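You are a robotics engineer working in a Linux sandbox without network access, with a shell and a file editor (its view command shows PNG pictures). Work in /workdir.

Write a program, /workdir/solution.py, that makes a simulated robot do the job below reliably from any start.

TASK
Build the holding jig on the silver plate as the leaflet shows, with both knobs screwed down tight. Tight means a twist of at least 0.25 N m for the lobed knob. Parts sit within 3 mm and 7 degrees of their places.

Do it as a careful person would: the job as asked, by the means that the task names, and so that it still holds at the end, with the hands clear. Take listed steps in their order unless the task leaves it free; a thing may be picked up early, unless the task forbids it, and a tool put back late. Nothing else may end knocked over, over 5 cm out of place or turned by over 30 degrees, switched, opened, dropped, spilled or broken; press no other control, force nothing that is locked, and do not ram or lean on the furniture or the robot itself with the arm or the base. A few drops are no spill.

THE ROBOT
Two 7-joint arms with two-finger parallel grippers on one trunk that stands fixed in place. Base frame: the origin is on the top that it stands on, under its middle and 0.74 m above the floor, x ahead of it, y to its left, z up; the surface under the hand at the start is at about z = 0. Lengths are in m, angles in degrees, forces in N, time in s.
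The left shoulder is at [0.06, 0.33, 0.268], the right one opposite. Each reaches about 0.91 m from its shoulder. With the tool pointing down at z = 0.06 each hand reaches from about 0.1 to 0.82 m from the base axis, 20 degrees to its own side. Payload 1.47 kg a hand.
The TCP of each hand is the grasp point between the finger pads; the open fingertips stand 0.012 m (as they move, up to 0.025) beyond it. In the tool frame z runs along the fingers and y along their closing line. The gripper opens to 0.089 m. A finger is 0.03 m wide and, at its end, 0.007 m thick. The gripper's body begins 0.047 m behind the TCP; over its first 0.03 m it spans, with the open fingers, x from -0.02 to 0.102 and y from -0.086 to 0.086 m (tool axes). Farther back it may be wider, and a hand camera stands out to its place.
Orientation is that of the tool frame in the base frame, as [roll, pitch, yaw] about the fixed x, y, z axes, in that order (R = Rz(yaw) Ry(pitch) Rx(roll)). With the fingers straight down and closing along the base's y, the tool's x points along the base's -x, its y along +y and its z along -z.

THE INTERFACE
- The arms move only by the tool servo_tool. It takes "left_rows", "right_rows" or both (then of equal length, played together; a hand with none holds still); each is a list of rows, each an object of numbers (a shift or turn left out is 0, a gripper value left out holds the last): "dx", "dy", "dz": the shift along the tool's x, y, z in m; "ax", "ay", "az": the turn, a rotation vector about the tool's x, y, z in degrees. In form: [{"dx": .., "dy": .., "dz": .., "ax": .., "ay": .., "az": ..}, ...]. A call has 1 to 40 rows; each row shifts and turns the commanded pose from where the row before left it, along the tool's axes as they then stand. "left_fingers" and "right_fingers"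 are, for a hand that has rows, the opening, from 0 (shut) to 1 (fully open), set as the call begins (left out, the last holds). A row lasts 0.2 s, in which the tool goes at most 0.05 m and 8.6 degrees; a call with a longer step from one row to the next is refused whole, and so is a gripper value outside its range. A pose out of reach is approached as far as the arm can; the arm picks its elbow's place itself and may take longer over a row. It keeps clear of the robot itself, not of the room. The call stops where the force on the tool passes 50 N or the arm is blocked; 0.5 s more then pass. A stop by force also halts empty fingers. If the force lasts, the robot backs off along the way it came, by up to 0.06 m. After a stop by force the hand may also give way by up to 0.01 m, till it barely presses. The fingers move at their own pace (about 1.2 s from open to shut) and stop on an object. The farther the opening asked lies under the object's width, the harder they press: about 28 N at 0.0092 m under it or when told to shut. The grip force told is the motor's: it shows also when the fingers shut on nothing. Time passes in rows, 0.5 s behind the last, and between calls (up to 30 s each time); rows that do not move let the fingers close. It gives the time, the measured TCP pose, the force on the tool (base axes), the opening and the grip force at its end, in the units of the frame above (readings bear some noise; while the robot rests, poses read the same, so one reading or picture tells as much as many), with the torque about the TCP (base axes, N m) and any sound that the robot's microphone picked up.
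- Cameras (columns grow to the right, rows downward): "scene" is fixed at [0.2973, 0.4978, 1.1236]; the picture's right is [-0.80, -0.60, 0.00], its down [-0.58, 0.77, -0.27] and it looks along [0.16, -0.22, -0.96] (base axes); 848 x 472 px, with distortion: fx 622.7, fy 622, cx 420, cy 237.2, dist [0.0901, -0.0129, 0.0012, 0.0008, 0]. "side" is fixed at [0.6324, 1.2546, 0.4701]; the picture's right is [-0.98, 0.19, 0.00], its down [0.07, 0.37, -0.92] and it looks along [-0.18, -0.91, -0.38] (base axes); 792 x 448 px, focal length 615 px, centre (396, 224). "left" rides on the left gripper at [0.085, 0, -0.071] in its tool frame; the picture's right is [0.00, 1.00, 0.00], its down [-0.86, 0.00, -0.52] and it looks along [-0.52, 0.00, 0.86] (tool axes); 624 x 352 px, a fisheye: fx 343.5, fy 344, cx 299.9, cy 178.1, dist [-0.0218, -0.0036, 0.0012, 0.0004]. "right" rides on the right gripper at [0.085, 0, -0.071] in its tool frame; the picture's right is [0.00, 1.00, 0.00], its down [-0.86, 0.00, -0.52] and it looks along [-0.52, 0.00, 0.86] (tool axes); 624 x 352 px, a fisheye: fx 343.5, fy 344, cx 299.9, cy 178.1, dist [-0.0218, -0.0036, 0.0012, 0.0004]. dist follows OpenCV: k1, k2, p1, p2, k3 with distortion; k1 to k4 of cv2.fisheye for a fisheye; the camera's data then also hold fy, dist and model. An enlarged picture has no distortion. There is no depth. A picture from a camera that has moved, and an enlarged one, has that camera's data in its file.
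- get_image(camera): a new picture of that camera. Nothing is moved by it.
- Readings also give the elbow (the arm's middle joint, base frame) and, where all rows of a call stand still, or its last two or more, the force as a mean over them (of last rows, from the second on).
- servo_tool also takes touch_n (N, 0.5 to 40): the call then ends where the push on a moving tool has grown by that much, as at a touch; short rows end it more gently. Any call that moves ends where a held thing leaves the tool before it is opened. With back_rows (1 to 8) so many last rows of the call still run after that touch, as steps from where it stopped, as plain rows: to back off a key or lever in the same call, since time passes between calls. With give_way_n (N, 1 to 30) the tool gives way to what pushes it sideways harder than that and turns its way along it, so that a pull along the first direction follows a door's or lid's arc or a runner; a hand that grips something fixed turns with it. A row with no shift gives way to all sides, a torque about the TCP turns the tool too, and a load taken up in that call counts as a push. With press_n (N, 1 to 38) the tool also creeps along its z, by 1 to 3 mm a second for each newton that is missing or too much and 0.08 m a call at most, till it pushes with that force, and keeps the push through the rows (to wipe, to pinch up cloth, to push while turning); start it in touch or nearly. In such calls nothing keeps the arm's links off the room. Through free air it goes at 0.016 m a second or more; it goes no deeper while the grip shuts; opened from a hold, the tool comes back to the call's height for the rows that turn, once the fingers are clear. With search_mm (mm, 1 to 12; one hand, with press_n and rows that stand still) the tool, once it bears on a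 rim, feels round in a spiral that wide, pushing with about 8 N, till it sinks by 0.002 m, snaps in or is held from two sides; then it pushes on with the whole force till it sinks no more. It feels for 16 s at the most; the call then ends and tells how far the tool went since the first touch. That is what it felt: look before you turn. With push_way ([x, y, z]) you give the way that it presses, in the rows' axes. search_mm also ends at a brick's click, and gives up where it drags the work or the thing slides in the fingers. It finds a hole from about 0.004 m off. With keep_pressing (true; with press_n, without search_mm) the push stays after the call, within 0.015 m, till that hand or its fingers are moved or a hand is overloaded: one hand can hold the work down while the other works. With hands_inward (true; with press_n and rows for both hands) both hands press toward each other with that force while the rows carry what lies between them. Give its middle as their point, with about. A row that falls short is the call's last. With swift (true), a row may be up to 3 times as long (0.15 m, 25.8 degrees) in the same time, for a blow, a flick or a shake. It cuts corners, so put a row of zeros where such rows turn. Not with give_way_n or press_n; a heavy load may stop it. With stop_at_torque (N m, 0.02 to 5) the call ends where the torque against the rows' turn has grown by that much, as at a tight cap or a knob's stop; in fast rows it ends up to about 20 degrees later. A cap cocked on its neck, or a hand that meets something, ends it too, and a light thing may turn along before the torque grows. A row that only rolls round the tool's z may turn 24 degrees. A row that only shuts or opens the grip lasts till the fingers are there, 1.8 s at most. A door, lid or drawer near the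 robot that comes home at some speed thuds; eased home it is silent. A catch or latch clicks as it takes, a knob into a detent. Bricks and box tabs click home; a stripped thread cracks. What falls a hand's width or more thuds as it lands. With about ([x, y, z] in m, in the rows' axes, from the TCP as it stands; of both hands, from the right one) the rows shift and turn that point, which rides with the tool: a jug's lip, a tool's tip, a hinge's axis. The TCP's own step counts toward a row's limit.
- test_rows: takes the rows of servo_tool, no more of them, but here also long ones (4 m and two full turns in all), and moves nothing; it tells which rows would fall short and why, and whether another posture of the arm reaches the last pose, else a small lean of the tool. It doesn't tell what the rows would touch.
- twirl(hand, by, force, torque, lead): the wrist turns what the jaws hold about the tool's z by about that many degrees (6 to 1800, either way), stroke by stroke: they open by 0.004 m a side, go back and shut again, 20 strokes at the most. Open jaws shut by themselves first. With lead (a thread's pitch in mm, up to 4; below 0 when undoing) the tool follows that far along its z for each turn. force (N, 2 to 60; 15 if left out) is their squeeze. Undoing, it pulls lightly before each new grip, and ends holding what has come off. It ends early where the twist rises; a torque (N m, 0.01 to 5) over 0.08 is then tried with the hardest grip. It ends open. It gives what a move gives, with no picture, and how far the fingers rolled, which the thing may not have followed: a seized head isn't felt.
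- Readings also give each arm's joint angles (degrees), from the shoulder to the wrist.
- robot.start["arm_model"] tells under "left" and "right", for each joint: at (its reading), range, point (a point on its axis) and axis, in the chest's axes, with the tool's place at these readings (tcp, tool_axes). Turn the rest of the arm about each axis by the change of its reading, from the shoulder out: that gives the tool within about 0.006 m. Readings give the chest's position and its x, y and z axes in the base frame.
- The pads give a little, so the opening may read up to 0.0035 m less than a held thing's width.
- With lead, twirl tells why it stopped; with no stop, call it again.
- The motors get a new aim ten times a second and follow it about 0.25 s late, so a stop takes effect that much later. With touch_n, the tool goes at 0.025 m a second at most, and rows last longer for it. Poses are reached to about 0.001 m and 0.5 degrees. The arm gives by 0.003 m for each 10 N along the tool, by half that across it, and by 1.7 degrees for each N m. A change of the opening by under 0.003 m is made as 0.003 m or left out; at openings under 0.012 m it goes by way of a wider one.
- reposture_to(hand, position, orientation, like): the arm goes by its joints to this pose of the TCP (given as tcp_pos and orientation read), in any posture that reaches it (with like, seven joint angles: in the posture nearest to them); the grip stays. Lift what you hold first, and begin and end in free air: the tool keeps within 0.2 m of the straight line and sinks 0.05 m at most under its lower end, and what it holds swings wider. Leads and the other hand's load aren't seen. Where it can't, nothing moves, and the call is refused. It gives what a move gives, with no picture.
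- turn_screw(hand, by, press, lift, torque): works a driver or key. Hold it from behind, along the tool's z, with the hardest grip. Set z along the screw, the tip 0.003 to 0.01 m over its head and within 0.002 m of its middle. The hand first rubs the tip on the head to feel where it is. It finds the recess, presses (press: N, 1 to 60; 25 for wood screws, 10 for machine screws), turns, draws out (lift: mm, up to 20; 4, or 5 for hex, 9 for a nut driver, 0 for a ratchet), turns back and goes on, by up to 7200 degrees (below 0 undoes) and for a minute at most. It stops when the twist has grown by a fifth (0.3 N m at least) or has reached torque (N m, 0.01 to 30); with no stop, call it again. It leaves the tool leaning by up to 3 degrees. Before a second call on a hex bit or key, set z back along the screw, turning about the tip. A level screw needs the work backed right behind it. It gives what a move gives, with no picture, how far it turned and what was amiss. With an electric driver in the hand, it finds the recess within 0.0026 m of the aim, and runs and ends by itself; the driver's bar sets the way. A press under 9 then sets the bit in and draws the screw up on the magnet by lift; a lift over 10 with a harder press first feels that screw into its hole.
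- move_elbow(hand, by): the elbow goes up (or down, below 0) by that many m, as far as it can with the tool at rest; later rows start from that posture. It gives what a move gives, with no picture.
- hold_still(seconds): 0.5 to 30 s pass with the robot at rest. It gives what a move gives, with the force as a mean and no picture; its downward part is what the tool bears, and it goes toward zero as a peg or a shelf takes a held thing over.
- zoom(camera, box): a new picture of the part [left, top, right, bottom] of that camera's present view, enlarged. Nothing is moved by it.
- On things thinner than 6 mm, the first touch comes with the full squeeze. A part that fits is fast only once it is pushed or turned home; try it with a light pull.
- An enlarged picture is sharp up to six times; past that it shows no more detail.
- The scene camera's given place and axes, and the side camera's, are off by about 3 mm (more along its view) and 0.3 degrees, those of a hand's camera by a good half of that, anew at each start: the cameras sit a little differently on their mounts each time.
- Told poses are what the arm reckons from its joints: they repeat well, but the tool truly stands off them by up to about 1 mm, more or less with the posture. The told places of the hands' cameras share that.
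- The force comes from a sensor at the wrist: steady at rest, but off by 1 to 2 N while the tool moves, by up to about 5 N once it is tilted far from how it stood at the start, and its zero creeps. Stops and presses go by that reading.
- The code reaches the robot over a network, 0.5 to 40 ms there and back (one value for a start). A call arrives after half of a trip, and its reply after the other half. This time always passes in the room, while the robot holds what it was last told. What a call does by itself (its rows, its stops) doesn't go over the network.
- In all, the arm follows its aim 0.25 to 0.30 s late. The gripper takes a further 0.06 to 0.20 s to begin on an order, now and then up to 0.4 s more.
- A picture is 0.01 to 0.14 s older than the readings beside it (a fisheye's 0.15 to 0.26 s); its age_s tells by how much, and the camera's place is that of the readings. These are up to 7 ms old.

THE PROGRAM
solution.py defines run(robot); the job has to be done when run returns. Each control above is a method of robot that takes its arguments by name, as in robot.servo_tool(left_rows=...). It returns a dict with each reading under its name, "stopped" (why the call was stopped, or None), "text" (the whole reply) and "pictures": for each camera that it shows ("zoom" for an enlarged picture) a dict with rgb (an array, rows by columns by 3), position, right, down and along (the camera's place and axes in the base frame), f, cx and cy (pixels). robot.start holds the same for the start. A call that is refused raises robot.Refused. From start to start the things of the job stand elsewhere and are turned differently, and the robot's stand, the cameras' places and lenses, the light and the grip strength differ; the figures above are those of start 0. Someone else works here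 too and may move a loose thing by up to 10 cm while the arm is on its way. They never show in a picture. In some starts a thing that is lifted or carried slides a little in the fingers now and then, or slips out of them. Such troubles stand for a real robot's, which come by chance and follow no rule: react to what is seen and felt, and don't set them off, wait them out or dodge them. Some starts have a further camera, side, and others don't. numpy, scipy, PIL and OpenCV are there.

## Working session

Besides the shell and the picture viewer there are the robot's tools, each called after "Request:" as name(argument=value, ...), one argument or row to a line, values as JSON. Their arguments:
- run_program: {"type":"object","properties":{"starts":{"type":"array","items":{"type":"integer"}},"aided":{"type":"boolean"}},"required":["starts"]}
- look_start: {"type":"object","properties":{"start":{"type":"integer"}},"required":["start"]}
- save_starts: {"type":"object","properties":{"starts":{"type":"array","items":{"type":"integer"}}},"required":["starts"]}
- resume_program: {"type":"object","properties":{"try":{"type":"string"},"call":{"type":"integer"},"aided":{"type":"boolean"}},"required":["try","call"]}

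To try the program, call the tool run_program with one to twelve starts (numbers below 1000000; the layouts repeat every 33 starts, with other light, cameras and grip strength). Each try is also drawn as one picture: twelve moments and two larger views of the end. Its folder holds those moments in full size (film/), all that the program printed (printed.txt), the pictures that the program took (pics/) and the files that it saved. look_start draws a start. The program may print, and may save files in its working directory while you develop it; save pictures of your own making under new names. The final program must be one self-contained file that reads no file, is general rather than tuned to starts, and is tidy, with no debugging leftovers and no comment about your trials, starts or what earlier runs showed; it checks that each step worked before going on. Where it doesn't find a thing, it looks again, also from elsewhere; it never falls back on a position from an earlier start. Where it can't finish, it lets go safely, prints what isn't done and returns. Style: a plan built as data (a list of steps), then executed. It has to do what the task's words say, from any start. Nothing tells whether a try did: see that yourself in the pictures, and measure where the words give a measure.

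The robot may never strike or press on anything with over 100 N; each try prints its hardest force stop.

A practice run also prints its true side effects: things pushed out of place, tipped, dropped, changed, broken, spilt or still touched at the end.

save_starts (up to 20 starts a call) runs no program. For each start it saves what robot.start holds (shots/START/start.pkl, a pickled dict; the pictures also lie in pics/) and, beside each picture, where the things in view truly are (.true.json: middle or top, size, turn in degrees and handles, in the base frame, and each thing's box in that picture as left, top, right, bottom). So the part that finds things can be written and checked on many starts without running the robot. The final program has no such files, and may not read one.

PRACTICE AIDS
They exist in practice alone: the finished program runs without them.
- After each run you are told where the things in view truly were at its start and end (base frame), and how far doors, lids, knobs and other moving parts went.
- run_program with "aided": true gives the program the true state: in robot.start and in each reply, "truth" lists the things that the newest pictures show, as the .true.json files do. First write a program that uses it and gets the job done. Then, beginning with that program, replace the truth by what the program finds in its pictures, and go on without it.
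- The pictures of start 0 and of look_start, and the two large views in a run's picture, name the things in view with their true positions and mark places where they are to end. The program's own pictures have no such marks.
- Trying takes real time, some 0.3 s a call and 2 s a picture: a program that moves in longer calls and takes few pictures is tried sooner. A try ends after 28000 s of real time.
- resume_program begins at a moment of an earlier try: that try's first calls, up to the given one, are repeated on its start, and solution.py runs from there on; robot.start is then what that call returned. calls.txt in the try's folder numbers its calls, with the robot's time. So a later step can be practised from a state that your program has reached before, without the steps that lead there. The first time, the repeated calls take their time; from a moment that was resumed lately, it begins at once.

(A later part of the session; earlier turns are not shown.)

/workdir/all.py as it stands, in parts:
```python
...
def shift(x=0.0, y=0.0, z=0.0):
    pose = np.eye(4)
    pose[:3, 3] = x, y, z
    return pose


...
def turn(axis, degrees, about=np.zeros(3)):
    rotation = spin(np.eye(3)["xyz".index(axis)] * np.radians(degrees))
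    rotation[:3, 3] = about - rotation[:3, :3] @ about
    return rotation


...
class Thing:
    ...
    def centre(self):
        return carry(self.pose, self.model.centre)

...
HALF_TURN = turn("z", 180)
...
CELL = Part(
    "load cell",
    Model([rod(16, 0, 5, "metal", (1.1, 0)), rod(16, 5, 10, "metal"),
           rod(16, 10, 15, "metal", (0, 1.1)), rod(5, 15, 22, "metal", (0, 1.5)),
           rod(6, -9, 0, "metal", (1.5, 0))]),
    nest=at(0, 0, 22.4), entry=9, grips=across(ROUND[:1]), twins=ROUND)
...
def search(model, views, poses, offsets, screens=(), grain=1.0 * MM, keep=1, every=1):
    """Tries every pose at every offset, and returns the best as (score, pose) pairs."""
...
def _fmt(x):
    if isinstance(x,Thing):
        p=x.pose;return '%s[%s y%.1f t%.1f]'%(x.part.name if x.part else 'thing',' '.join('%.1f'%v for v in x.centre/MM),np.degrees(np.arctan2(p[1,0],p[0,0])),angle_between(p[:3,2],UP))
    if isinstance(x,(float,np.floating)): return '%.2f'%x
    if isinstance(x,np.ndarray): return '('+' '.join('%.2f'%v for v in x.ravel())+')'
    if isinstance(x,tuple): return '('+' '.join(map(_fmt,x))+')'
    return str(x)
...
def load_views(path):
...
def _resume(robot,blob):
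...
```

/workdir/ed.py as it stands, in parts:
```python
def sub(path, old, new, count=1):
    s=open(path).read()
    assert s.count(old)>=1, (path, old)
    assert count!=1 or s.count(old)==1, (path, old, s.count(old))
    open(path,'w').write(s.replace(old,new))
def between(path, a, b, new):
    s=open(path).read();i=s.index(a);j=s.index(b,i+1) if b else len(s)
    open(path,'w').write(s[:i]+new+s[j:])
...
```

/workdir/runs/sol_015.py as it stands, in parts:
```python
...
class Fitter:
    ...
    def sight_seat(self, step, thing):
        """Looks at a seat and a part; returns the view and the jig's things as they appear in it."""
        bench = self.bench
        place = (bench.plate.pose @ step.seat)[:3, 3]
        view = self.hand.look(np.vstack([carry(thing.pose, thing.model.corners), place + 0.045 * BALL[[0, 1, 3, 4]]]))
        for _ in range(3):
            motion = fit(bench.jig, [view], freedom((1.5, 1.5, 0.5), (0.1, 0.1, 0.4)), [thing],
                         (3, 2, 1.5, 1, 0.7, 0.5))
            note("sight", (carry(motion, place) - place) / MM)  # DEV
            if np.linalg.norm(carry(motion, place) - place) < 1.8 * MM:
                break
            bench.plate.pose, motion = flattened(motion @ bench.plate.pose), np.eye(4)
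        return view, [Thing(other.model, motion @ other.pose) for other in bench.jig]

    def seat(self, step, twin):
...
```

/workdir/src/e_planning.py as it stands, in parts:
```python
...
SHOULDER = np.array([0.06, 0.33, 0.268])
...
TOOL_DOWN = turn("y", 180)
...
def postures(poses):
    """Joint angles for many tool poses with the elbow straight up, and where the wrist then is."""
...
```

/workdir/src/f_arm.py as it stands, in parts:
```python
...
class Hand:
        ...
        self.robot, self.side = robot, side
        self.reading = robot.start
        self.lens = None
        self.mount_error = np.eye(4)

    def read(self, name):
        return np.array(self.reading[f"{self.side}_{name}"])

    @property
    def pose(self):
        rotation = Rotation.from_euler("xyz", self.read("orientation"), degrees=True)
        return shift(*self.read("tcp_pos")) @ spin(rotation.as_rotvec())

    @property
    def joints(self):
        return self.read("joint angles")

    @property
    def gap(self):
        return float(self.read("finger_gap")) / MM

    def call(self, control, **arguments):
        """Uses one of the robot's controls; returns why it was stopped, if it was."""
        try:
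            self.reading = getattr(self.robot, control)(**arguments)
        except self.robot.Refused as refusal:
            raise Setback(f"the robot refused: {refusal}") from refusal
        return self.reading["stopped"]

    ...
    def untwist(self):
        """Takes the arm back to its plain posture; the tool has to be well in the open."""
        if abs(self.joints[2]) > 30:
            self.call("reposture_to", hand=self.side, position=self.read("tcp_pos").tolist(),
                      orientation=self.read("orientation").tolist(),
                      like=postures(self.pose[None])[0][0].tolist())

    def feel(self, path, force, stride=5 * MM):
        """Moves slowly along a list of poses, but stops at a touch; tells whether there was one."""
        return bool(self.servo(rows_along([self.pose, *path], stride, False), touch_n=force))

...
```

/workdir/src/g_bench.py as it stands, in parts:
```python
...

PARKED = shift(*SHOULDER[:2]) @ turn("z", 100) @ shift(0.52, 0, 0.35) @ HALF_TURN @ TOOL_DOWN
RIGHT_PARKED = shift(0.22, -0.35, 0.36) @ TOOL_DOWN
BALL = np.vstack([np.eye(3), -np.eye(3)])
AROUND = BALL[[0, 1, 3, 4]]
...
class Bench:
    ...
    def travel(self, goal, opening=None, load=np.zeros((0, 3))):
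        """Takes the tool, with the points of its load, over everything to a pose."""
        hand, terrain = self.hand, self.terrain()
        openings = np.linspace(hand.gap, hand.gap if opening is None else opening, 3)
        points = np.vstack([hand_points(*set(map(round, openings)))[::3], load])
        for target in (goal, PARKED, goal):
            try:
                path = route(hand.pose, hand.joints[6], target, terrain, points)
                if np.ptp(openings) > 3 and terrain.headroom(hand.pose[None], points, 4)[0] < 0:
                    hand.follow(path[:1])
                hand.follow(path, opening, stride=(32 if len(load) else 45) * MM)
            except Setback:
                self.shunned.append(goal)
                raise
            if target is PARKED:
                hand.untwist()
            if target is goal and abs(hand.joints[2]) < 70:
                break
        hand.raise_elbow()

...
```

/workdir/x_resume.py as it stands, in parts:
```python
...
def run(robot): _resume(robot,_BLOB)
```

```bash
cd /workdir && cat > t.py <<'E'
import re,glob,numpy as np
for d in sorted(glob.glob('runs/01[5-9]_start*')):
    rows=[]
    for l in open(d+'/moves.txt'):
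        m=re.search(r'q\[([^\]]*)\]',l)
        if "right_rows" in l: continue
        q=list(map(int,m.group(1).split(',')));rows.append(q)
    q=np.array(rows)
    print(d[5:],'swivel max',abs(q[:,2]).max(),'j1',q[:,0].min(),q[:,0].max(),'bend min',q[:,5].min(), 'n>60:',(abs(q[:,2])>60).sum())
E
python t.py
```

```text
015_start33 swivel max 89 j1 -102 79 bend min 8 n>60: 16
015_start34 swivel max 73 j1 -98 74 bend min 13 n>60: 3
015_start35 swivel max 132 j1 -154 67 bend min 24 n>60: 13
015_start36 swivel max 100 j1 -98 68 bend min 28 n>60: 7
015_start37 swivel max 70 j1 -98 76 bend min 28 n>60: 1
015_start38 swivel max 70 j1 -97 61 bend min 27 n>60: 3
015_start39 swivel max 148 j1 -135 93 bend min 24 n>60: 10
015_start40 swivel max 58 j1 -124 68 bend min 22 n>60: 0
015_start42 swivel max 75 j1 -106 63 bend min 29 n>60: 7
015_start44 swivel max 70 j1 -97 73 bend min 28 n>60: 1
015_start45 swivel max 70 j1 -110 81 bend min 28 n>60: 2
015_start46 swivel max 68 j1 -98 69 bend min 23 n>60: 14
016_start41 swivel max 73 j1 -98 78 bend min 29 n>60: 1
016_start43 swivel max 76 j1 -144 73 bend min 30 n>60: 11
016_start45 swivel max 69 j1 -105 74 bend min 30 n>60: 3
016_start46 swivel max 142 j1 -162 67 bend min 23 n>60: 17
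016_start47 swivel max 80 j1 -97 74 bend min 29 n>60: 4
016_start48 swivel max 63 j1 -98 62 bend min 20 n>60: 1
016_start49 swivel max 88 j1 -96 82 bend min 5 n>60: 8
016_start50 swivel max 122 j1 -155 66 bend min 25 n>60: 19
016_start51 swivel max 158 j1 -153 75 bend min 26 n>60: 19
016_start52 swivel max 140 j1 -162 84 bend min 28 n>60: 12
016_start66 swivel max 73 j1 -96 73 bend min 30 n>60: 2
016_start68 swivel max 72 j1 -97 79 bend min 27 n>60: 1
017_start45 swivel max 73 j1 -132 60 bend min 29 n>60: 3
017_start50 swivel max 62 j1 -100 33 bend min 26 n>60: 1
017_start52 swivel max 141 j1 -163 59 bend min 24 n>60: 10
017_start78 swivel max 63 j1 -97 32 bend min 30 n>60: 1
017_start83 swivel max 61 j1 -102 38 bend min 28 n>60: 4
017_start85 swivel max 69 j1 -97 73 bend min 27 n>60: 5
018_start118 swivel max 69 j1 -111 67 bend min 28 n>60: 3
018_start151 swivel max 83 j1 -104 62 bend min 30 n>60: 3
018_start67 swivel max 73 j1 -98 74 bend min 15 n>60: 3
018_start69 swivel max 59 j1 -97 74 bend min 29 n>60: 0
018_start70 swivel max 89 j1 -97 70 bend min 27 n>60: 9
018_start71 swivel max 70 j1 -97 60 bend min 29 n>60: 3
018_start72 swivel max 72 j1 -99 75 bend min 17 n>60: 2
018_start73 swivel max 95 j1 -97 53 bend min 28 n>60: 2
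018_start74 swivel max 73 j1 -97 77 bend min 28 n>60: 2
018_start75 swivel max 69 j1 -109 73 bend min 23 n>60: 2
018_start76 swivel max 73 j1 -97 73 bend min 28 n>60: 2
018_start77 swivel max 106 j1 -97 78 bend min 27 n>60: 3
019_start101 swivel max 73 j1 -97 74 bend min 28 n>60: 2
019_start111 swivel max 64 j1 -97 54 bend min 27 n>60: 1
019_start112 swivel max 67 j1 -96 69 bend min 23 n>60: 3
019_start113 swivel max 73 j1 -98 73 bend min 29 n>60: 2
019_start114 swivel max 105 j1 -97 70 bend min 19 n>60: 3
019_start115 swivel max 83 j1 -97 85 bend min 8 n>60: 5
019_start116 swivel max 72 j1 -98 75 bend min 28 n>60: 3
019_start117 swivel max 98 j1 -100 82 bend min 26 n>60: 6
019_start137 swivel max 71 j1 -137 62 bend min 27 n>60: 2
019_start138 swivel max 76 j1 -100 73 bend min 18 n>60: 5
019_start184 swivel max 83 j1 -100 85 bend min 22 n>60: 5
019_start99 swivel max 113 j1 -176 69 bend min 0 n>60: 18
```

```bash
cd /workdir && cat resume.py build.py ed.py; sed -n 1,3p runs/019_start99/calls.txt | cut -c1-200; awk '{print}' runs/019_start99/calls.txt | grep -n -E " (24[3-9]|25[0-9]|26[0-9]|29[0-4])\.[0-9]" | cut -c1-120
```

```text
# python resume.py RUN STEP [STOP] : builds solution.py to resume at a step; prints the call number
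import sys,base64,pickle,subprocess,re
run,n=sys.argv[1],int(sys.argv[2]);raw=open(f'runs/{run}/state{n}.pkl','rb').read();t=pickle.loads(raw)['t']
code="_BLOB=%r\ndef run(robot): _resume(robot,_BLOB)\n"%base64.b64encode(raw).decode()
if len(sys.argv)>3: code+="_ST['stop']=%d\n"%int(sys.argv[3])
open('x_resume.py','w').write(code);subprocess.run([sys.executable,'build.py','x_resume.py']+sys.argv[4:])
print('t',t)
for l in open(f'runs/{run}/calls.txt'):
    if '%.1f'%t in l: print(l[:150].rstrip())
# python build.py [final] | [dev script]
import glob,sys
src=''.join(open(f).read() for f in sorted(glob.glob('/workdir/src/*.py')))
if sys.argv[1:]==['final']:
    src=''.join(l for l in src.splitlines(True) if not l.rstrip().endswith('# DEV'))
else:
    src+=open('/workdir/devtail.py').read()
    for a in sys.argv[1:]: src+='\n'+(open(a).read() if a.endswith('.py') else a)+'\n'
open('/workdir/solution.py','w').write(src)
compile(src,'solution.py','exec');print(len(src.splitlines()),'lines')
def sub(path, old, new, count=1):
    s=open(path).read()
    assert s.count(old)>=1, (path, old)
    assert count!=1 or s.count(old)==1, (path, old, s.count(old))
    open(path,'w').write(s.replace(old,new))
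def between(path, a, b, new):
    s=open(path).read();i=s.index(a);j=s.index(b,i+1) if b else len(s)
    open(path,'w').write(s[:i]+new+s[j:])
A,B,C,D,E,F,G,H=('src/'+n+'.py' for n in 'a_geometry b_models c_vision d_layout e_planning f_arm g_bench h_fitter'.split())
1 3.8 s servo_tool
2 8.2 s servo_tool
3 8.3 s get_image
109:109 243.3 s servo_tool
110:110 245.3 s servo_tool
111:111 245.3 s zoom
112:112 249.7 s servo_tool
113:113 249.7 s zoom
114:114 253.0 s servo_tool
115:115 254.6 s servo_tool
116:116 256.5 s servo_tool
117:117 258.5 s servo_tool
118:118 260.2 s servo_tool
119:119 266.3 s servo_tool
120:120 268.4 s reposture_to
121:121 268.4 s get_image
129:129 290.5 s servo_tool
130:130 291.8 s servo_tool
131:131 293.8 s servo_tool
```

```bash
cd /workdir && cat > e1.py <<'E'
from ed import *
sub(G,'''RIGHT_PARKED = shift(0.22, -0.35, 0.36) @ TOOL_DOWN
''','''ALOFT = shift(*SHOULDER[:2]) @ shift(0.45, 0, 0.33) @ HALF_TURN @ TOOL_DOWN
RIGHT_PARKED = shift(0.22, -0.35, 0.36) @ TOOL_DOWN
''')
sub(G,'''        for target in (goal, PARKED, goal):
''','''        for target in (ALOFT, goal) if hand.is_twisted else (goal, ALOFT, goal):
''')
sub(G,'''            if target is PARKED:
                hand.untwist()
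            if target is goal and abs(hand.joints[2]) < 70:
''','''            if target is ALOFT or target is PARKED:
                hand.untwist()
            if target is goal and not hand.is_twisted:
''')
sub(F,'''    def call(self, control''','''    @property
    def is_twisted(self):
        """Whether the elbow has swung so far round that the arm no longer moves as planned."""
        return abs(self.joints[2]) > 70

    def call(self, control''')
E
python e1.py && cat > t.py <<'E'
exec(open('dv.py').read())
import pickle,base64
vs=load_views('runs/019_start99')
s=pickle.load(open('runs/019_start99/state5.pkl','rb'))
cell=[t for t in vs[36].things if t.part is CELL and t.centre[1]<0.2]
print([_fmt(c) for c in cell])
print([ (n,p[:3,3].round(3)) for n,p in s['stock'] if n=='load cell'])
s['stock']=[(n,cell[0].pose if n=='load cell' else p) for n,p in s['stock']]
code="_BLOB=%r\ndef run(robot): _resume(robot,_BLOB)\n_ST['stop']=6\n"%base64.b64encode(pickle.dumps(s)).decode()
open('x_resume.py','w').write(code)
E
python build.py && python t.py && python build.py x_resume.py; sed -n 120,131p runs/019_start99/calls.txt
```

```text
2406 lines
['load cell[445.5 128.6 14.3 y-124.7 t148.6]']
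[('load cell', array([0.36, 0.02, 0.01]))]
2411 lines
120 268.4 s reposture_to
121 268.4 s get_image
122 274.9 s servo_tool
123 274.9 s zoom
124 278.2 s servo_tool
125 279.5 s move_elbow
126 279.5 s zoom
127 287.0 s servo_tool
128 287.0 s zoom
129 290.5 s servo_tool
130 291.8 s servo_tool
131 293.8 s servo_tool
```

Request:
resume_program(
  try="019_start99",
  call=126,
  aided=true,
)

```text
start 99: the program ran to its end; ended at 361 s after 34 calls; force stops 0; side effects: none; picture: runs/020_start99/film.png
truly, at the start (base frame, m): jig plate middle [0.454, 0.338, 0.06], turned -135.0 degrees; riser block middle [0.687, 0.341, 0.021], turned 110.0 degrees; load cell middle [0.725, 0.416, 0.016], turned -133.0 degrees; rest pad middle [0.567, 0.542, 0.029], turned -137.0 degrees; probe holder middle [0.831, 0.449, 0.017], turned 58.0 degrees; touch probe middle [0.635, 0.518, 0.041], turned -137.0 degrees; stop post middle [0.591, 0.477, 0.047], turned -137.0 degrees; clamp tower middle [0.783, 0.566, 0.057], turned -137.0 degrees; clamp arm middle [0.744, 0.619, 0.032], turned -137.0 degrees; brass washer middle [0.696, 0.662, 0.032], turned -137.0 degrees; riser block middle [0.263, -0.071, 0.021], turned 138.0 degrees; load cell middle [0.362, 0.018, 0.016], turned -37.0 degrees; rest pad middle [0.121, 0.115, 0.029], turned -138.0 degrees; probe holder middle [0.305, -0.063, 0.017], turned 6.0 degrees; touch probe middle [0.188, 0.09, 0.041], turned -138.0 degrees; stop post middle [0.144, 0.05, 0.047], turned -138.0 degrees
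truly, at the end (base frame, m): jig plate middle [0.454, 0.338, 0.06], turned -135.0 degrees; riser block middle [0.498, 0.356, 0.028], turned 45.0 degrees; load cell middle [0.498, 0.356, 0.055], turned -37.0 degrees; rest pad middle [0.567, 0.542, 0.029], turned -137.0 degrees; probe holder middle [0.831, 0.449, 0.017], turned 58.0 degrees; touch probe middle [0.635, 0.518, 0.041], turned -137.0 degrees; stop post middle [0.536, 0.319, 0.043], turned -163.0 degrees; clamp tower middle [0.783, 0.566, 0.057], turned -137.0 degrees; clamp arm middle [0.744, 0.619, 0.032], turned -137.0 degrees; brass washer middle [0.696, 0.662, 0.032], turned -137.0 degrees; riser block middle [0.436, 0.294, 0.028], turned -135.0 degrees; load cell middle [0.436, 0.294, 0.055], turned -21.0 degrees; rest pad middle [0.121, 0.115, 0.029], turned -138.0 degrees; probe holder middle [0.305, -0.063, 0.017], turned 6.0 degrees; touch probe middle [0.188, 0.09, 0.041], turned -138.0 degrees; stop post middle [0.473, 0.256, 0.043], turned -59.0 degrees
left stop post: done.
right stop post: done.
left riser block: done.
right riser block: done.
left load cell: done.
right load cell: the robot refused: it found no way there; nothing moved.
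right load cell: the robot refused: it found no way there; nothing moved.
right load cell: done.
Stopped: dev stop.
Not done: left rest pad, right rest pad, left probe holder, right probe holder, left touch probe, right touch probe, left clamp tower, right clamp tower, left clamp arm, right clamp arm, left brass washer, right brass washer, left lobed knob, right lobed knob
Traceback (most recent call last):
  File "solution.py", line 2311, in run
    fitter.fit_part(steps[0])
    ~~~~~~~~~~~~~~~^^^^^^^^^^
  File "solution.py", line 2404, in <lambda>
    Fitter.fit_part=lambda self,step: fp(self,step) if PLAN.index(step)>=s['n'] else None
                                      ~~^^^^^^^^^^^
  File "solution.py", line 2387, in _fit_part2
    if n>=_ST.get('stop',99): raise Setback('dev stop')
                              ^^^^^^^^^^^^^^^^^^^^^^^^^
<run_path>.Setback: dev stop
```

```bash
cd /workdir && cut -c1-200 runs/020_start99/log.txt; cut -c1-330 runs/020_start99/moves.txt
```

```text
0 #-1 === STEP 5 right load cell
0 #-1 choose load cell[445.5 128.6 14.3 y-124.7 t148.6] 22.20 grasp (14.73 0.00 -5.36) 130.00 32
285 #0 track load cell[446.7 129.5 14.8 y-125.4 t148.6] 0.72 (1.61 0.74)
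289 #0 grip 31.90 32 (0.40 -0.44 -0.27) (-0.70 0.60 0.60)
291 #0 deliver inf 23.47 load cell[462.0 628.0 16.0 y120.0 t90.0]
302 #0 follow 1.67 0.22
306 #0 SETBACK load cell the robot refused: it found no way there; nothing moved
306 #0 deliver inf 23.47 load cell[462.0 628.0 16.0 y120.0 t90.0]
308 #0 SETBACK load cell the robot refused: it found no way there; nothing moved
308 #0 deliver inf 23.47 load cell[462.0 628.0 16.0 y120.0 t90.0]
319 #0 follow 1.93 0.31
319 #1 hold 0.72 (-0.17 -0.16 -0.34) 0.52 slid 0.73 (-0.71 -0.18 0.26) 0.47
324 #1 laid load cell[462.6 629.1 16.0 y30.0 t90.0] 0.95 2.20
326 #1 choose load cell[462.6 629.1 16.0 y30.0 t90.0] 11.72 grasp (-14.17 0.00 28.03) 50.00 32
333 #2 track load cell[459.8 627.4 16.1 y-149.1 t90.0] 0.71 (3.18 0.26)
338 #2 grip 31.50 32 (0.91 0.21 0.04) (-0.60 0.30 0.10)
346 #3 sight (0.77 0.55 0.23) 0.79 0
346 #3 hold 0.80 (-0.04 -0.32 -0.11) 0.17 slid 0.81 (-0.23 -0.34 0.09) 0.20
349 #3 felt -0.41
351 #3 pressed -0.46 (-0.60 0.50 1.30)
354 #4 sight (0.72 0.75 0.29) 0.80 0
354 #4 measure 0.83 (-0.49 -0.30 -0.40) 0.44 0.83
354 #4 === STEP 6 left rest pad
360 #4 follow 3.29 0.10
284.6 servo_tool {'left_fingers': 0.47, 'left_rows': 20} -> [0.4464, 0.1193, 0.0925] F[-0.5, 0.4, 0.2] M[-0.07, -0.06, -0.04] gap41.4 q[-4, 13, 42, 129, -36, 52, -66] left joints allow a turn about the tool's z of: [120.0, -240.0]
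288.1 servo_tool {'touch_n': 6, 'left_rows': 14} -> [0.4438, 0.1241, 0.0324] F[-0.6, 0.3, 0.3] M[-0.07, -0.07, -0.04] gap41.4 q[-1, 22, 37, 130, -46, 47, -58] left joints allow a turn about the tool's z of: [130.0, -240.0]
289.4 servo_tool {'left_fingers': 0.0, 'left_rows': 2} -> [0.4437, 0.1241, 0.0324] F[-0.7, 0.6, 0.6] M[-0.08, -0.06, -0.05] gap31.9 q[-1, 22, 37, 130, -46, 47, -58] left joints allow a turn about the tool's z of: [130.0, -240.0]
291.4 servo_tool {'left_rows': 7} -> [0.4439, 0.1233, 0.0673] F[-0.5, 0.2, -0.9] M[-0.05, -0.06, -0.04] gap31.9 q[-3, 16, 40, 130, -41, 49, -63] left joints allow a turn about the tool's z of: [120.0, -240.0]
300.6 servo_tool {'left_rows': 40} -> [0.455, 0.598, 0.0683] F[-0.8, -0.5, -0.6] M[0.01, -0.11, -0.09] gap31.9 q[-134, -53, 111, 124, 14, 43, 88] left joints allow a turn about the tool's z of: [300.0, -120.0]
301.9 servo_tool {'left_rows': 4} -> [0.4684, 0.6179, 0.0683] F[-0.5, 0.0, -0.1] M[-0.09, -0.11, -0.06] gap31.9 q[-139, -56, 112, 119, 16, 44, 89] left joints allow a turn about the tool's z of: [300.0, -110.0]
306.5 servo_tool {'left_rows': 20} -> [0.5104, 0.3294, 0.3297] F[-0.5, 0.4, -0.6] M[-0.07, -0.07, -0.02] gap31.9 q[-109, 14, 117, 106, -13, 81, 10] left joints allow a turn about the tool's z of: [220.0, -170.0]
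308.5 servo_tool {'left_rows': 5} -> [0.5102, 0.3297, 0.3303] F[-0.5, 0.2, -0.7] M[-0.03, -0.08, -0.01] gap31.9 q[-109, 14, 117, 106, -13, 81, 10] left joints allow a turn about the tool's z of: [220.0, -170.0]
310.5 servo_tool {'left_rows': 5} -> [0.5099, 0.3301, 0.33] F[-0.3, 0.3, -0.7] M[-0.05, -0.05, -0.01] gap31.9 q[-109, 14, 117, 106, -13, 81, 10] left joints allow a turn about the tool's z of: [220.0, -170.0]
313.9 reposture_to {'hand': 'left', 'position': [0.51, 0.33, 0.33], 'orientation': [-179.8, 0.1, -0.4], 'like': [0.09, -5.65, -0.0, 106.42, -0.2, 79.34, -0.27]} -> [0.5099, 0.3301, 0.3297] F[-0.2, 0.3, -0.9] M[-0.05, -0.03, -0.01] gap31.9 q[-2, -5, 2, 106, 0, 80, 0] 
318.6 servo_tool {'left_rows': 20} -> [0.4696, 0.6182, 0.0708] F[-0.6, 0.0, -0.1] M[-0.09, -0.11, -0.06] gap31.9 q[-5, 26, -17, 117, -41, 53, 129] left joints allow a turn about the tool's z of: [310.0, -110.0]
322.6 servo_tool {'touch_n': 3, 'left_rows': 16} -> [0.4679, 0.6186, 0.0308] F[-0.2, 0.3, 0.8] M[-0.09, -0.08, -0.04] gap31.9 q[-5, 31, -18, 117, -43, 49, 132] left joints allow a turn about the tool's z of: [320.0, -110.0] | stopped in row 16 (left hand): the force on the tool changed by as much as was asked; the commanded pose
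323.9 servo_tool {'left_fingers': 0.47, 'left_rows': 2} -> [0.4679, 0.6186, 0.0308] F[-0.4, 0.2, 0.9] M[-0.1, -0.08, -0.04] gap42.2 q[-5, 31, -18, 117, -43, 49, 132] left joints allow a turn about the tool's z of: [320.0, -110.0]
325.9 servo_tool {'left_rows': 7} -> [0.4675, 0.6182, 0.0905] F[-0.6, 0.0, 0.7] M[-0.06, -0.09, -0.07] gap42.2 q[-4, 23, -18, 117, -41, 55, 127] left joints allow a turn about the tool's z of: [310.0, -50.0]
332.8 servo_tool {'left_fingers': 0.47, 'left_rows': 31} -> [0.454, 0.649, 0.0909] F[0.1, 0.4, -0.3] M[-0.08, -0.02, -0.04] gap42.2 q[-71, 32, 21, 104, 28, 66, -127] left joints allow a turn about the tool's z of: [100.0, -320.0]
336.3 servo_tool {'touch_n': 6, 'left_rows': 14} -> [0.4492, 0.647, 0.0297] F[-0.1, 0.7, 0.2] M[-0.08, -0.01, -0.03] gap42.2 q[-70, 38, 20, 105, 28, 60, -131] left joints allow a turn about the tool's z of: [100.0, -320.0]
337.9 servo_tool {'left_fingers': 0.0, 'left_rows': 2} -> [0.4494, 0.6469, 0.0301] F[-0.6, 0.3, 0.1] M[-0.09, -0.02, -0.03] gap31.5 q[-70, 38, 20, 106, 28, 60, -131] left joints allow a turn about the tool's z of: [100.0, -320.0]
339.8 servo_tool {'left_rows': 7} -> [0.4493, 0.6469, 0.0648] F[0.3, 0.6, -0.8] M[-0.05, 0.03, -0.07] gap31.5 q[-71, 34, 20, 106, 28, 63, -129] left joints allow a turn about the tool's z of: [100.0, -320.0]
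345.7 servo_tool {'left_rows': 26} -> [0.4414, 0.3059, 0.1118] F[0.1, 0.3, 0.1] M[0.07, -0.05, 0.01] gap31.5 q[-29, 21, 14, 118, 29, 82, 31] left joints allow a turn about the tool's z of: [280.0, -150.0]
349.3 servo_tool {'touch_n': 5, 'left_rows': 13} -> [0.443, 0.3067, 0.077] F[-0.1, 0.3, 1.1] M[0.02, -0.06, 0.02] gap31.5 q[-30, 26, 16, 118, 28, 77, 30] left joints allow a turn about the tool's z of: [270.0, -150.0] | stopped in row 13 (left hand): the force on the tool changed by as much as was asked; the commanded pose now l
350.2 servo_tool {'press_n': 10, 'push_way': [0.77, -0.0, 0.64], 'left_rows': 2} -> [0.4431, 0.3068, 0.0769] F[-2.8, 0.4, 9.6] M[-0.09, -0.02, -0.01] gap31.5 q[-30, 26, 16, 118, 28, 77, 30] left joints allow a turn about the tool's z of: [270.0, -150.0]
351.3 servo_tool {'touch_n': 1, 'left_rows': 4} -> [0.4431, 0.3069, 0.0769] F[-0.6, 0.5, 1.3] M[0.05, -0.06, 0.02] gap31.5 q[-30, 26, 16, 118, 28, 77, 30] left joints allow a turn about the tool's z of: [270.0, -150.0] | stopped in row 3 (left hand): the force on the tool changed by as much as was asked; the commanded pose now l
352.4 servo_tool {'left_fingers': 0.47, 'left_rows': 2} -> [0.4431, 0.3069, 0.0769] F[-0.1, 0.2, 0.7] M[0.04, -0.06, 0.03] gap41.4 q[-30, 26, 16, 118, 28, 77, 30] left joints allow a turn about the tool's z of: [270.0, -150.0]
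354.4 servo_tool {'left_rows': 7} -> [0.4426, 0.3066, 0.1365] F[0.2, 0.2, 0.7] M[0.05, -0.03, -0.01] gap41.4 q[-31, 19, 16, 117, 29, 85, 33] left joints allow a turn about the tool's z of: [280.0, -140.0]
360.0 servo_tool {'left_fingers': 1.0, 'left_rows': 24} -> [-0.0311, 0.8404, 0.3527] F[-0.6, 0.4, 0.3] M[-0.07, -0.1, 0.0] gap88.5 q[-72, 10, -32, 86, 5, 86, -4] left joints allow a turn about the tool's z of: [170.0, -180.0]
361.2 reposture_to {'hand': 'left', 'position': [-0.03, 0.84, 0.35], 'orientation': [-180.0, 0.1, 100.0], 'like': [-100.12, 8.51, 0.0, 86.12, -0.0, 85.47, -0.12]} -> [-0.0309, 0.8403, 0.3524] F[-0.5, 0.4, 0.1] M[-0.07, -0.07, 0.0] gap88.5 q[-94, 8, -7, 86, 1, 85, -1] 
```

```bash
cd /workdir && grep -h "refused" runs/01[2-9]_start*/log.txt | cut -c1-150 | head; grep -n "LEAFLET_AND_WALL\|^LEAFLET\|^ROBOT" -A3 src/b_models.py | head -30; cat > t.py <<'E'
import pickle,glob,numpy as np
seen={}
for d in sorted(glob.glob('runs/01[5-9]_start*')):
    try: s=pickle.load(open(d+'/state0.pkl','rb'))
    except Exception: continue
    n=int(d.split('start')[1])%33
    if n in seen: continue
    seen[n]=1
    for _,p in s['leaflets']:
        print(n,p[:3,3].round(2),'axes',p[:3,0].round(2),p[:3,1].round(2),'plate',s['plate'][:2,3].round(2))
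E
python t.py
```

```text
173:LEAFLET = Model([block((-208, 208), (-154, 154), (-4, 0), "pale", turn("x", 60) @ at(y=154))],
174-                spacing=8 * MM)
175:LEAFLET_AND_WALL = Model([block((-218, 218), (0, 320), (-4, 10), "pale", turn("x", 60)),
176-                          block((-1000, 1000), (135, 600), (0, 950), "pale")], spacing=1)
177:ROBOT = Model([rod(64, 0, 88, "pale"), block((-125, 84), (-32, 32), (85, 116), "black"),
178-               block((-140, 24), (-24, 24), (116, 400), "black")]
179-              + [rod(70, 0, 350, "pale", pose=at(60, y)) for y in (-330, 330)], spacing=1)
180-UNKNOWN = Model([rod(36, 0, 55, "pale")], spacing=1)
0 [0.61 0.18 0.  ] axes [-0.71 -0.71 -0.  ] [ 0.71 -0.71 -0.  ] plate [0.45 0.34]
1 [0.58 0.21 0.  ] axes [-0.71 -0.71  0.  ] [ 0.71 -0.71 -0.  ] plate [0.45 0.34]
2 [0.52 0.12 0.  ] axes [-0.69 -0.72  0.  ] [ 0.72 -0.69 -0.  ] plate [0.45 0.34]
3 [0.57 0.15 0.  ] axes [-0.75 -0.66  0.  ] [ 0.66 -0.75 -0.  ] plate [0.43 0.37]
4 [0.6  0.16 0.  ] axes [-0.71 -0.71  0.  ] [ 0.71 -0.71 -0.  ] plate [0.42 0.3 ]
5 [0.6  0.18 0.  ] axes [-0.74 -0.68  0.  ] [ 0.68 -0.74  0.  ] plate [0.43 0.36]
6 [0.58 0.18 0.  ] axes [-0.69 -0.72  0.  ] [ 0.72 -0.69 -0.  ] plate [0.45 0.34]
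7 [0.64 0.23 0.  ] axes [-0.78 -0.63  0.  ] [ 0.63 -0.78 -0.  ] plate [0.49 0.37]
9 [0.65 0.25 0.  ] axes [-0.75 -0.67 -0.  ] [ 0.67 -0.75 -0.  ] plate [0.45 0.34]
11 [0.69 0.27 0.  ] axes [-0.73 -0.69 -0.  ] [ 0.69 -0.73 -0.  ] plate [0.45 0.34]
12 [0.56 0.14 0.  ] axes [-0.73 -0.68 -0.  ] [ 0.68 -0.73 -0.  ] plate [0.45 0.34]
13 [0.6  0.19 0.  ] axes [-0.72 -0.7  -0.  ] [ 0.7  -0.72 -0.  ] plate [0.5  0.33]
8 [0.54 0.12 0.  ] axes [-0.72 -0.69 -0.  ] [ 0.69 -0.72  0.  ] plate [0.42 0.3 ]
10 [0.55 0.16 0.  ] axes [-0.71 -0.71  0.  ] [ 0.71 -0.71 -0.  ] plate [0.45 0.34]
14 [0.68 0.26 0.  ] axes [-0.65 -0.76 -0.  ] [ 0.76 -0.65 -0.  ] plate [0.45 0.34]
15 [0.64 0.21 0.  ] axes [-0.72 -0.69  0.  ] [ 0.69 -0.72 -0.  ] plate [0.45 0.34]
16 [0.6  0.19 0.  ] axes [-0.8 -0.6 -0. ] [ 0.6 -0.8 -0. ] plate [0.46 0.34]
17 [0.62 0.21 0.  ] axes [-0.75 -0.67  0.  ] [ 0.67 -0.75 -0.  ] plate [0.45 0.34]
18 [0.55 0.14 0.  ] axes [-0.6 -0.8  0. ] [ 0.8 -0.6 -0. ] plate [0.45 0.34]
19 [0.61 0.22 0.  ] axes [-0.74 -0.68  0.  ] [ 0.68 -0.74 -0.  ] plate [0.45 0.34]
```

```bash
cd /workdir && cat > e1.py <<'E'
from ed import *
sub(G,'''PARKED = shift(*SHOULDER[:2]) @ turn("z", 100) @ shift(0.52, 0, 0.35) @ HALF_TURN @ TOOL_DOWN
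ALOFT = shift(*SHOULDER[:2]) @ shift(0.45, 0, 0.33) @ HALF_TURN @ TOOL_DOWN
''','''ALOFT, PARKED = (shift(*SHOULDER[:2]) @ turn("z", bearing) @ shift(0.52, 0, 0.35) @ HALF_TURN
                 @ TOOL_DOWN for bearing in (30, 100))
''')
between(F,'''        if abs(self.joints[2]) > 30:
''','''    def feel(''','''        for _ in range(3):
            if abs(self.joints[2]) < 30:
                break
            with suppress(Setback):
                self.call("reposture_to", hand=self.side, position=self.read("tcp_pos").tolist(),
                          orientation=self.read("orientation").tolist(),
                          like=postures(self.pose[None])[0][0].tolist())

''')
E
python e1.py && python build.py x_resume.py
```

```text
2414 lines
```

Request:
resume_program(
  try="019_start99",
  call=126,
  aided=true,
)

```text
start 99: the program ran to its end; ended at 360 s after 35 calls; force stops 0; side effects: none; picture: runs/021_start99/film.png
truly, at the start (base frame, m): jig plate middle [0.454, 0.338, 0.06], turned -135.0 degrees; riser block middle [0.687, 0.341, 0.021], turned 110.0 degrees; load cell middle [0.725, 0.416, 0.016], turned -133.0 degrees; rest pad middle [0.567, 0.542, 0.029], turned -137.0 degrees; probe holder middle [0.831, 0.449, 0.017], turned 58.0 degrees; touch probe middle [0.635, 0.518, 0.041], turned -137.0 degrees; stop post middle [0.591, 0.477, 0.047], turned -137.0 degrees; clamp tower middle [0.783, 0.566, 0.057], turned -137.0 degrees; clamp arm middle [0.744, 0.619, 0.032], turned -137.0 degrees; brass washer middle [0.696, 0.662, 0.032], turned -137.0 degrees; riser block middle [0.263, -0.071, 0.021], turned 138.0 degrees; load cell middle [0.362, 0.018, 0.016], turned -37.0 degrees; rest pad middle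 [0.121, 0.115, 0.029], turned -138.0 degrees; probe holder middle [0.305, -0.063, 0.017], turned 6.0 degrees; touch probe middle [0.188, 0.09, 0.041], turned -138.0 degrees; stop post middle [0.144, 0.05, 0.047], turned -138.0 degrees
truly, at the end (base frame, m): jig plate middle [0.454, 0.338, 0.06], turned -135.0 degrees; riser block middle [0.498, 0.356, 0.028], turned 45.0 degrees; load cell middle [0.498, 0.356, 0.055], turned -37.0 degrees; rest pad middle [0.567, 0.542, 0.029], turned -137.0 degrees; probe holder middle [0.831, 0.449, 0.017], turned 58.0 degrees; touch probe middle [0.635, 0.518, 0.041], turned -137.0 degrees; stop post middle [0.536, 0.319, 0.043], turned -163.0 degrees; clamp tower middle [0.783, 0.566, 0.057], turned -137.0 degrees; clamp arm middle [0.744, 0.619, 0.032], turned -137.0 degrees; brass washer middle [0.696, 0.662, 0.032], turned -137.0 degrees; riser block middle [0.436, 0.294, 0.028], turned -135.0 degrees; load cell middle [0.436, 0.294, 0.055], turned -20.0 degrees; rest pad middle [0.121, 0.115, 0.029], turned -138.0 degrees; probe holder middle [0.305, -0.063, 0.017], turned 6.0 degrees; touch probe middle [0.188, 0.09, 0.041], turned -138.0 degrees; stop post middle [0.473, 0.256, 0.043], turned -59.0 degrees
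left stop post: done.
right stop post: done.
left riser block: done.
right riser block: done.
left load cell: done.
right load cell: done.
Stopped: dev stop.
Not done: left rest pad, right rest pad, left probe holder, right probe holder, left touch probe, right touch probe, left clamp tower, right clamp tower, left clamp arm, right clamp arm, left brass washer, right brass washer, left lobed knob, right lobed knob
Traceback (most recent call last):
  File "solution.py", line 2314, in run
    fitter.fit_part(steps[0])
    ~~~~~~~~~~~~~~~^^^^^^^^^^
  File "solution.py", line 2407, in <lambda>
    Fitter.fit_part=lambda self,step: fp(self,step) if PLAN.index(step)>=s['n'] else None
                                      ~~^^^^^^^^^^^
  File "solution.py", line 2390, in _fit_part2
    if n>=_ST.get('stop',99): raise Setback('dev stop')
                              ^^^^^^^^^^^^^^^^^^^^^^^^^
<run_path>.Setback: dev stop
```

```bash
cd /workdir && grep -n "STEP 18" -A40 runs/019_start184/log.txt | cut -c1-200; grep twirl runs/019_start184/moves.txt | cut -c1-620
```

```text
307:893 #84 === STEP 18 left lobed knob
308-893 #84 choose lobed knob[621.4 613.9 33.3 y-105.6 t0.0] 2.11 grasp (-0.00 -0.00 28.90) 0.00 38
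309-903 #84 follow 2.60 0.31
310-903 #85 track lobed knob[616.8 614.8 33.4 y-104.3 t0.2] 0.81 (4.68 1.31)
311-908 #85 grip 36.30 38 (0.41 -0.12 0.17) (-0.60 0.10 0.10)
312-914 #86 sight (0.06 -0.22 -0.37) 0.63 0
313-914 #86 hold 0.79 (-0.20 0.17 0.25) 0.73 slid 0.79 (-0.77 0.15 0.80) 0.22
314-917 #86 felt 6.85
315-920 #86 pressed 6.55 (-1.70 1.80 0.70)
316-923 #87 sight (-0.03 0.45 -0.14) 0.78 0
317-923 #87 measure 0.88 (0.03 0.36 6.99) 0.13 0.88
318-997 #87 twirl 1800.00 None 4.24
319-1062 #87 twirl 1800.00 None 7.94
320-1086 #87 twirl 877.17 the twist at the wrist rose to the torque asked for 7.74
321-1090 #88 sight (-0.15 0.20 -0.07) 0.55 0.60
322-1090 #88 measure 0.83 (-0.47 -0.09 -0.32) 30.89 0.83
323-1090 #88 === STEP 19 right lobed knob
324-1090 #88 choose lobed knob[179.8 166.6 33.1 y-108.6 t0.0] 13.01 grasp (-5.48 -3.16 31.12) 20.00 38
325-1096 #89 track lobed knob[179.5 164.9 33.2 y71.5 t0.2] 0.78 (1.75 0.20)
326-1101 #89 grip 36.70 38 (0.35 0.11 -0.39) (-0.10 -0.10 -0.90)
327-1103 #89 deliver inf 9.50 lobed knob[446.0 644.0 10.9 y-180.0 t0.0]
328-1111 #90 hold 0.81 (0.46 0.05 0.25) 0.97 slid 0.84 (0.05 0.06 0.62) 3.06
329-1116 #90 laid lobed knob[444.5 644.9 10.9 y-179.9 t0.0] 0.33 0.50
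330-1118 #90 choose lobed knob[444.5 644.9 10.9 y-179.9 t0.0] 2.11 grasp (-0.00 -0.00 28.90) 0.00 38
331-1120 #91 track lobed knob[445.3 644.8 11.0 y179.9 t0.2] 0.87 (0.78 0.27)
332-1125 #91 grip 36.30 38 (-0.28 -0.30 -0.19) (-0.40 -0.20 0.10)
333-1132 #91 follow 1.99 0.45
334-1132 #92 sight (0.60 -0.46 -0.10) 0.69 0
335-1132 #92 hold 0.78 (-0.31 0.31 -0.06) 0.59 slid 0.78 (-0.75 0.28 0.35) 0.17
336-1135 #92 felt 6.45
337-1138 #92 pressed 5.85 (-0.80 0.10 0.50)
338-1141 #93 sight (0.66 -0.46 0.08) 0.74 0
339-1141 #93 measure 0.86 (-0.07 0.25 6.72) 0.31 0.86
340-1216 #93 twirl 1800.00 None 7.70
341-1280 #93 twirl 870.80 None 13.40
342-1283 #93 SETBACK lobed knob the lobed knob has not come tight
343-1283 #94 sight (0.38 -0.07 -0.05) 0.56 0.61
344-1283 #94 measure 0.83 (0.51 -0.05 -0.65) 38.45 0.83
345-1304 #94 twirl 880.04 the twist at the wrist rose to the torque asked for 0.40
346-1307 #95 sight (0.55 -0.28 0.18) 0.62 0
347-1307 #95 measure 0.84 (0.09 0.26 -0.46) 27.23 0.84
997.3 twirl {'hand': 'left', 'by': 1800.0, 'torque': 0.4, 'lead': 1.25} -> [0.5367, 0.3962, 0.1435] F[-0.6, 0.0, -0.4] M[0.0, -0.07, 0.01] gap55.0 q[-12, 8, 4, 122, -1, 50, -152] fingers rolled: 1120.0 | strokes: 7
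1062.5 twirl {'hand': 'left', 'by': 1800.0, 'torque': 0.4, 'lead': 1.25} -> [0.5368, 0.3963, 0.1398] F[-0.5, -0.3, -0.2] M[0.03, -0.07, 0.02] gap55.0 q[-14, 9, 6, 122, -2, 50, -151] fingers rolled: 900.0 | strokes: 6
1086.5 twirl {'hand': 'left', 'by': 877.17, 'torque': 0.4, 'lead': 1.25} -> [0.5366, 0.396, 0.14] F[-0.7, -0.3, -0.1] M[0.05, -0.08, 0.01] gap55.0 q[0, 8, -8, 122, 1, 50, 37] fingers rolled: 30.0 | strokes: 2 | stopped: the twist at the wrist rose to the torque asked for
1215.7 twirl {'hand': 'left', 'by': 1800.0, 'torque': 0.4, 'lead': 1.25} -> [0.3954, 0.2547, 0.14] F[-0.7, -0.2, -0.4] M[0.02, -0.09, 0.02] gap55.0 q[74, -34, -60, 148, -36, 56, -175] fingers rolled: 1190.0 | strokes: 7
1279.8 twirl {'hand': 'left', 'by': 870.8, 'torque': 0.4, 'lead': 1.25} -> [0.3967, 0.2548, 0.1343] F[-0.8, -0.2, -0.3] M[0.03, -0.09, 0.0] gap54.2 q[57, -21, -44, 149, -19, 49, -160] fingers rolled: 871.0 | strokes: 6
1303.8 twirl {'hand': 'left', 'by': 880.04, 'torque': 0.4, 'lead': 1.25} -> [0.3956, 0.2548, 0.1398] F[-0.7, 0.0, -0.3] M[-0.01, -0.1, 0.0] gap55.0 q[32, -18, -19, 150, -8, 47, -58] fingers rolled: 0.0 | strokes: 2 | stopped: the twist at the wrist rose to the torque asked for
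```

```bash
cd /workdir && grep -n "STEP 2 " -A45 runs/019_start115/log.txt | cut -c1-200; grep -n "RISER" -B1 -A8 src/b_models.py | sed -n 1,50p
```

```text
73:147 #19 === STEP 2 left riser block
74-147 #19 choose riser block[273.9 -59.4 19.7 y160.7 t0.4] 6.11 grasp (-0.00 -13.95 38.40) 30.00 36
75-150 #20 track riser block[274.1 -60.2 19.5 y160.9 t0.7] 0.92 (0.82 0.41)
76-155 #20 grip 36.00 36 (0.04 0.12 -0.41) (0.10 -0.50 0.30)
77-163 #20 follow 2.87 0.61
78-163 #21 sight (0.49 -0.53 -0.01) 0.69 0
79-163 #21 hold 0.59 (-0.02 0.32 0.24) 1.65 slid 0.79 (0.74 0.33 1.63) 1.61
80-166 #21 felt 11.09
81-168 #21 pushed 1 10.90 (0.20 -0.40 0.50) (-0.24 0.84)
82-186 #21 pushed 2 10.87 (0.20 -0.60 1.00) (-3.32 0.33)
83-188 #21 SETBACK riser block the riser block would not go in
84-191 #22 sight (0.48 -0.49 0.17) 0.72 0
85-191 #22 hold 0.72 (-0.04 -0.00 -0.39) 0.16 slid 0.72 (0.03 -0.01 -0.50) 0.14
86-194 #22 felt 11.26
87-196 #22 pushed 1 10.96 (-0.10 -0.60 0.60) (-0.27 0.49)
88-215 #22 pushed 2 10.89 (1.00 0.10 1.00) (-3.05 -0.01)
89-216 #22 SETBACK riser block the riser block would not go in
90-218 #22 deliver inf 20.58 riser block[446.0 644.0 21.8 y-150.3 t6.6]
91-223 #22 follow 1.92 0.10
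92-223 #23 hold 0.84 (0.90 0.03 1.21) 2.36 slid 0.85 (0.88 0.03 1.27) 2.47
93-228 #23 laid riser block[453.4 635.7 17.9 y-152.2 t33.7] 6.92 33.92
94-236 #23 sites (450.79 648.98 0.00) (182.54 459.73 0.00) (453.37 635.70 17.89)
95-240 #23 follow 2.02 0.28
96-244 #25 identify 2 None 0
97-244 #25 identify 2 riser block[449.6 647.5 20.2 y-150.2 t0.4] 0.83
98-244 #25 sites (431.82 618.35 0.00) (182.54 459.73 0.00) (453.37 635.70 17.89)
99-244 #25 choose riser block[449.6 647.5 20.2 y-150.2 t0.4] 5.28 grasp (-0.00 -13.95 38.40) 30.00 36
100-251 #26 track riser block[449.8 647.3 19.7 y-149.8 t0.5] 0.92 (0.59 0.49)
101-256 #26 grip 36.00 36 (-0.23 0.04 -0.66) (-0.10 -0.70 0.30)
102-266 #27 sight (0.49 -0.79 0.31) 0.67 0
103-266 #27 hold 0.74 (-0.72 0.33 -0.14) 0.73 slid 0.74 (-0.84 0.33 -0.16) 1.02
104-269 #27 felt 9.74
105-271 #27 pushed 1 8.46 (-1.50 1.00 1.50) (-0.59 -0.98)
106-275 #27 pushed 0 -0.09 (0.40 -0.20 0.80) (0.10 -1.59)
107-277 #27 pressed -0.19 (-0.20 -0.30 1.10)
108-280 #28 sight (0.44 -0.45 0.18) 0.62 0
109-280 #28 measure 0.92 (0.58 -0.56 -0.08) 0.54 0.92
110-280 #28 === STEP 3 right riser block
111-280 #28 choose riser block[801.7 459.8 20.6 y-146.4 t0.4] 8.50 grasp (-0.00 -13.95 38.40) 30.00 36
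112-288 #29 track riser block[802.0 459.2 19.7 y-147.6 t0.6] 0.93 (1.09 1.30)
113-292 #29 grip 36.00 36 (0.45 -0.08 0.54) (-0.30 -0.50 0.30)
114-301 #30 sight (0.52 -0.56 0.15) 0.66 0
115-301 #30 hold 0.57 (0.08 0.23 0.36) 1.10 slid 0.82 (0.84 0.23 1.75) 2.77
116-305 #30 felt 0.44
117-307 #30 pressed 0.44 (-0.60 -0.10 0.90)
118-310 #31 sight (0.97 -0.92 0.08) 0.65 0
105-    nest=at(123, 0, 22.4), entry=12, grips=across(ROUND[:1]), twins=ROUND)
106:RISER = Part(
107-    "riser block",
108-    Model([block((-18, 18), (-18, 18), (0, 30), "blue"), dowel(-11), dowel(11)],
109-          bore(6.4, 1.2, at(z=30))),
110-    nest=at(100, 64, 22.4), entry=11, grips=across(ROUND[::6]), twins=ROUND[::12],
111-    lookalikes=ROUND[6:7])
112-CELL = Part(
113-    "load cell",
114-    Model([rod(16, 0, 5, "metal", (1.1, 0)), rod(16, 5, 10, "metal"),
--
160-    slack=8, pitch=1.25)
161:PARTS = [POST, RISER, CELL, PAD, HOLDER, PROBE, TOWER, ARM, WASHER, KNOB]
162-
163-PLATE_HOLES = [(44, 71, 5), (33, 18, 4), (55, 18, 4), (115, 18, 4), (33, -57, 4), (55, -57, 4)]
164-PLATE = Model(
165-    [block((-135, 135), (-85, 85), (0, 18), "pale")]
166-    + [rod(4, 18, 120, "metal", (0, 1.5), at(x, 18)) for x in (-100, 100)],
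167-    [rim for x, y, radius in PLATE_HOLES for side in (-1, 1)
168-     for rim in bore(radius, 0, at(side * x, y, 18))], spacing=2.5 * MM)
169-TRAY_HOLES = [(1, 66, 3.7), (23, 66, 3.7), (89, 64, 3.7), (111, 64, 3.7), (0, 0, 6.7)]
```

```bash
cd /workdir && grep -l -i "crack" runs/01[5-9]_start*/moves.txt; ls -t v | head -30; ls v | grep -i leaf
```

```text
leaflets.png
far.png
a.png
009_start34.txt
009_start37.txt
1.txt
2.txt
b.png
m2.png
z2.png
z1.png
m1.png
leaflets.png
```

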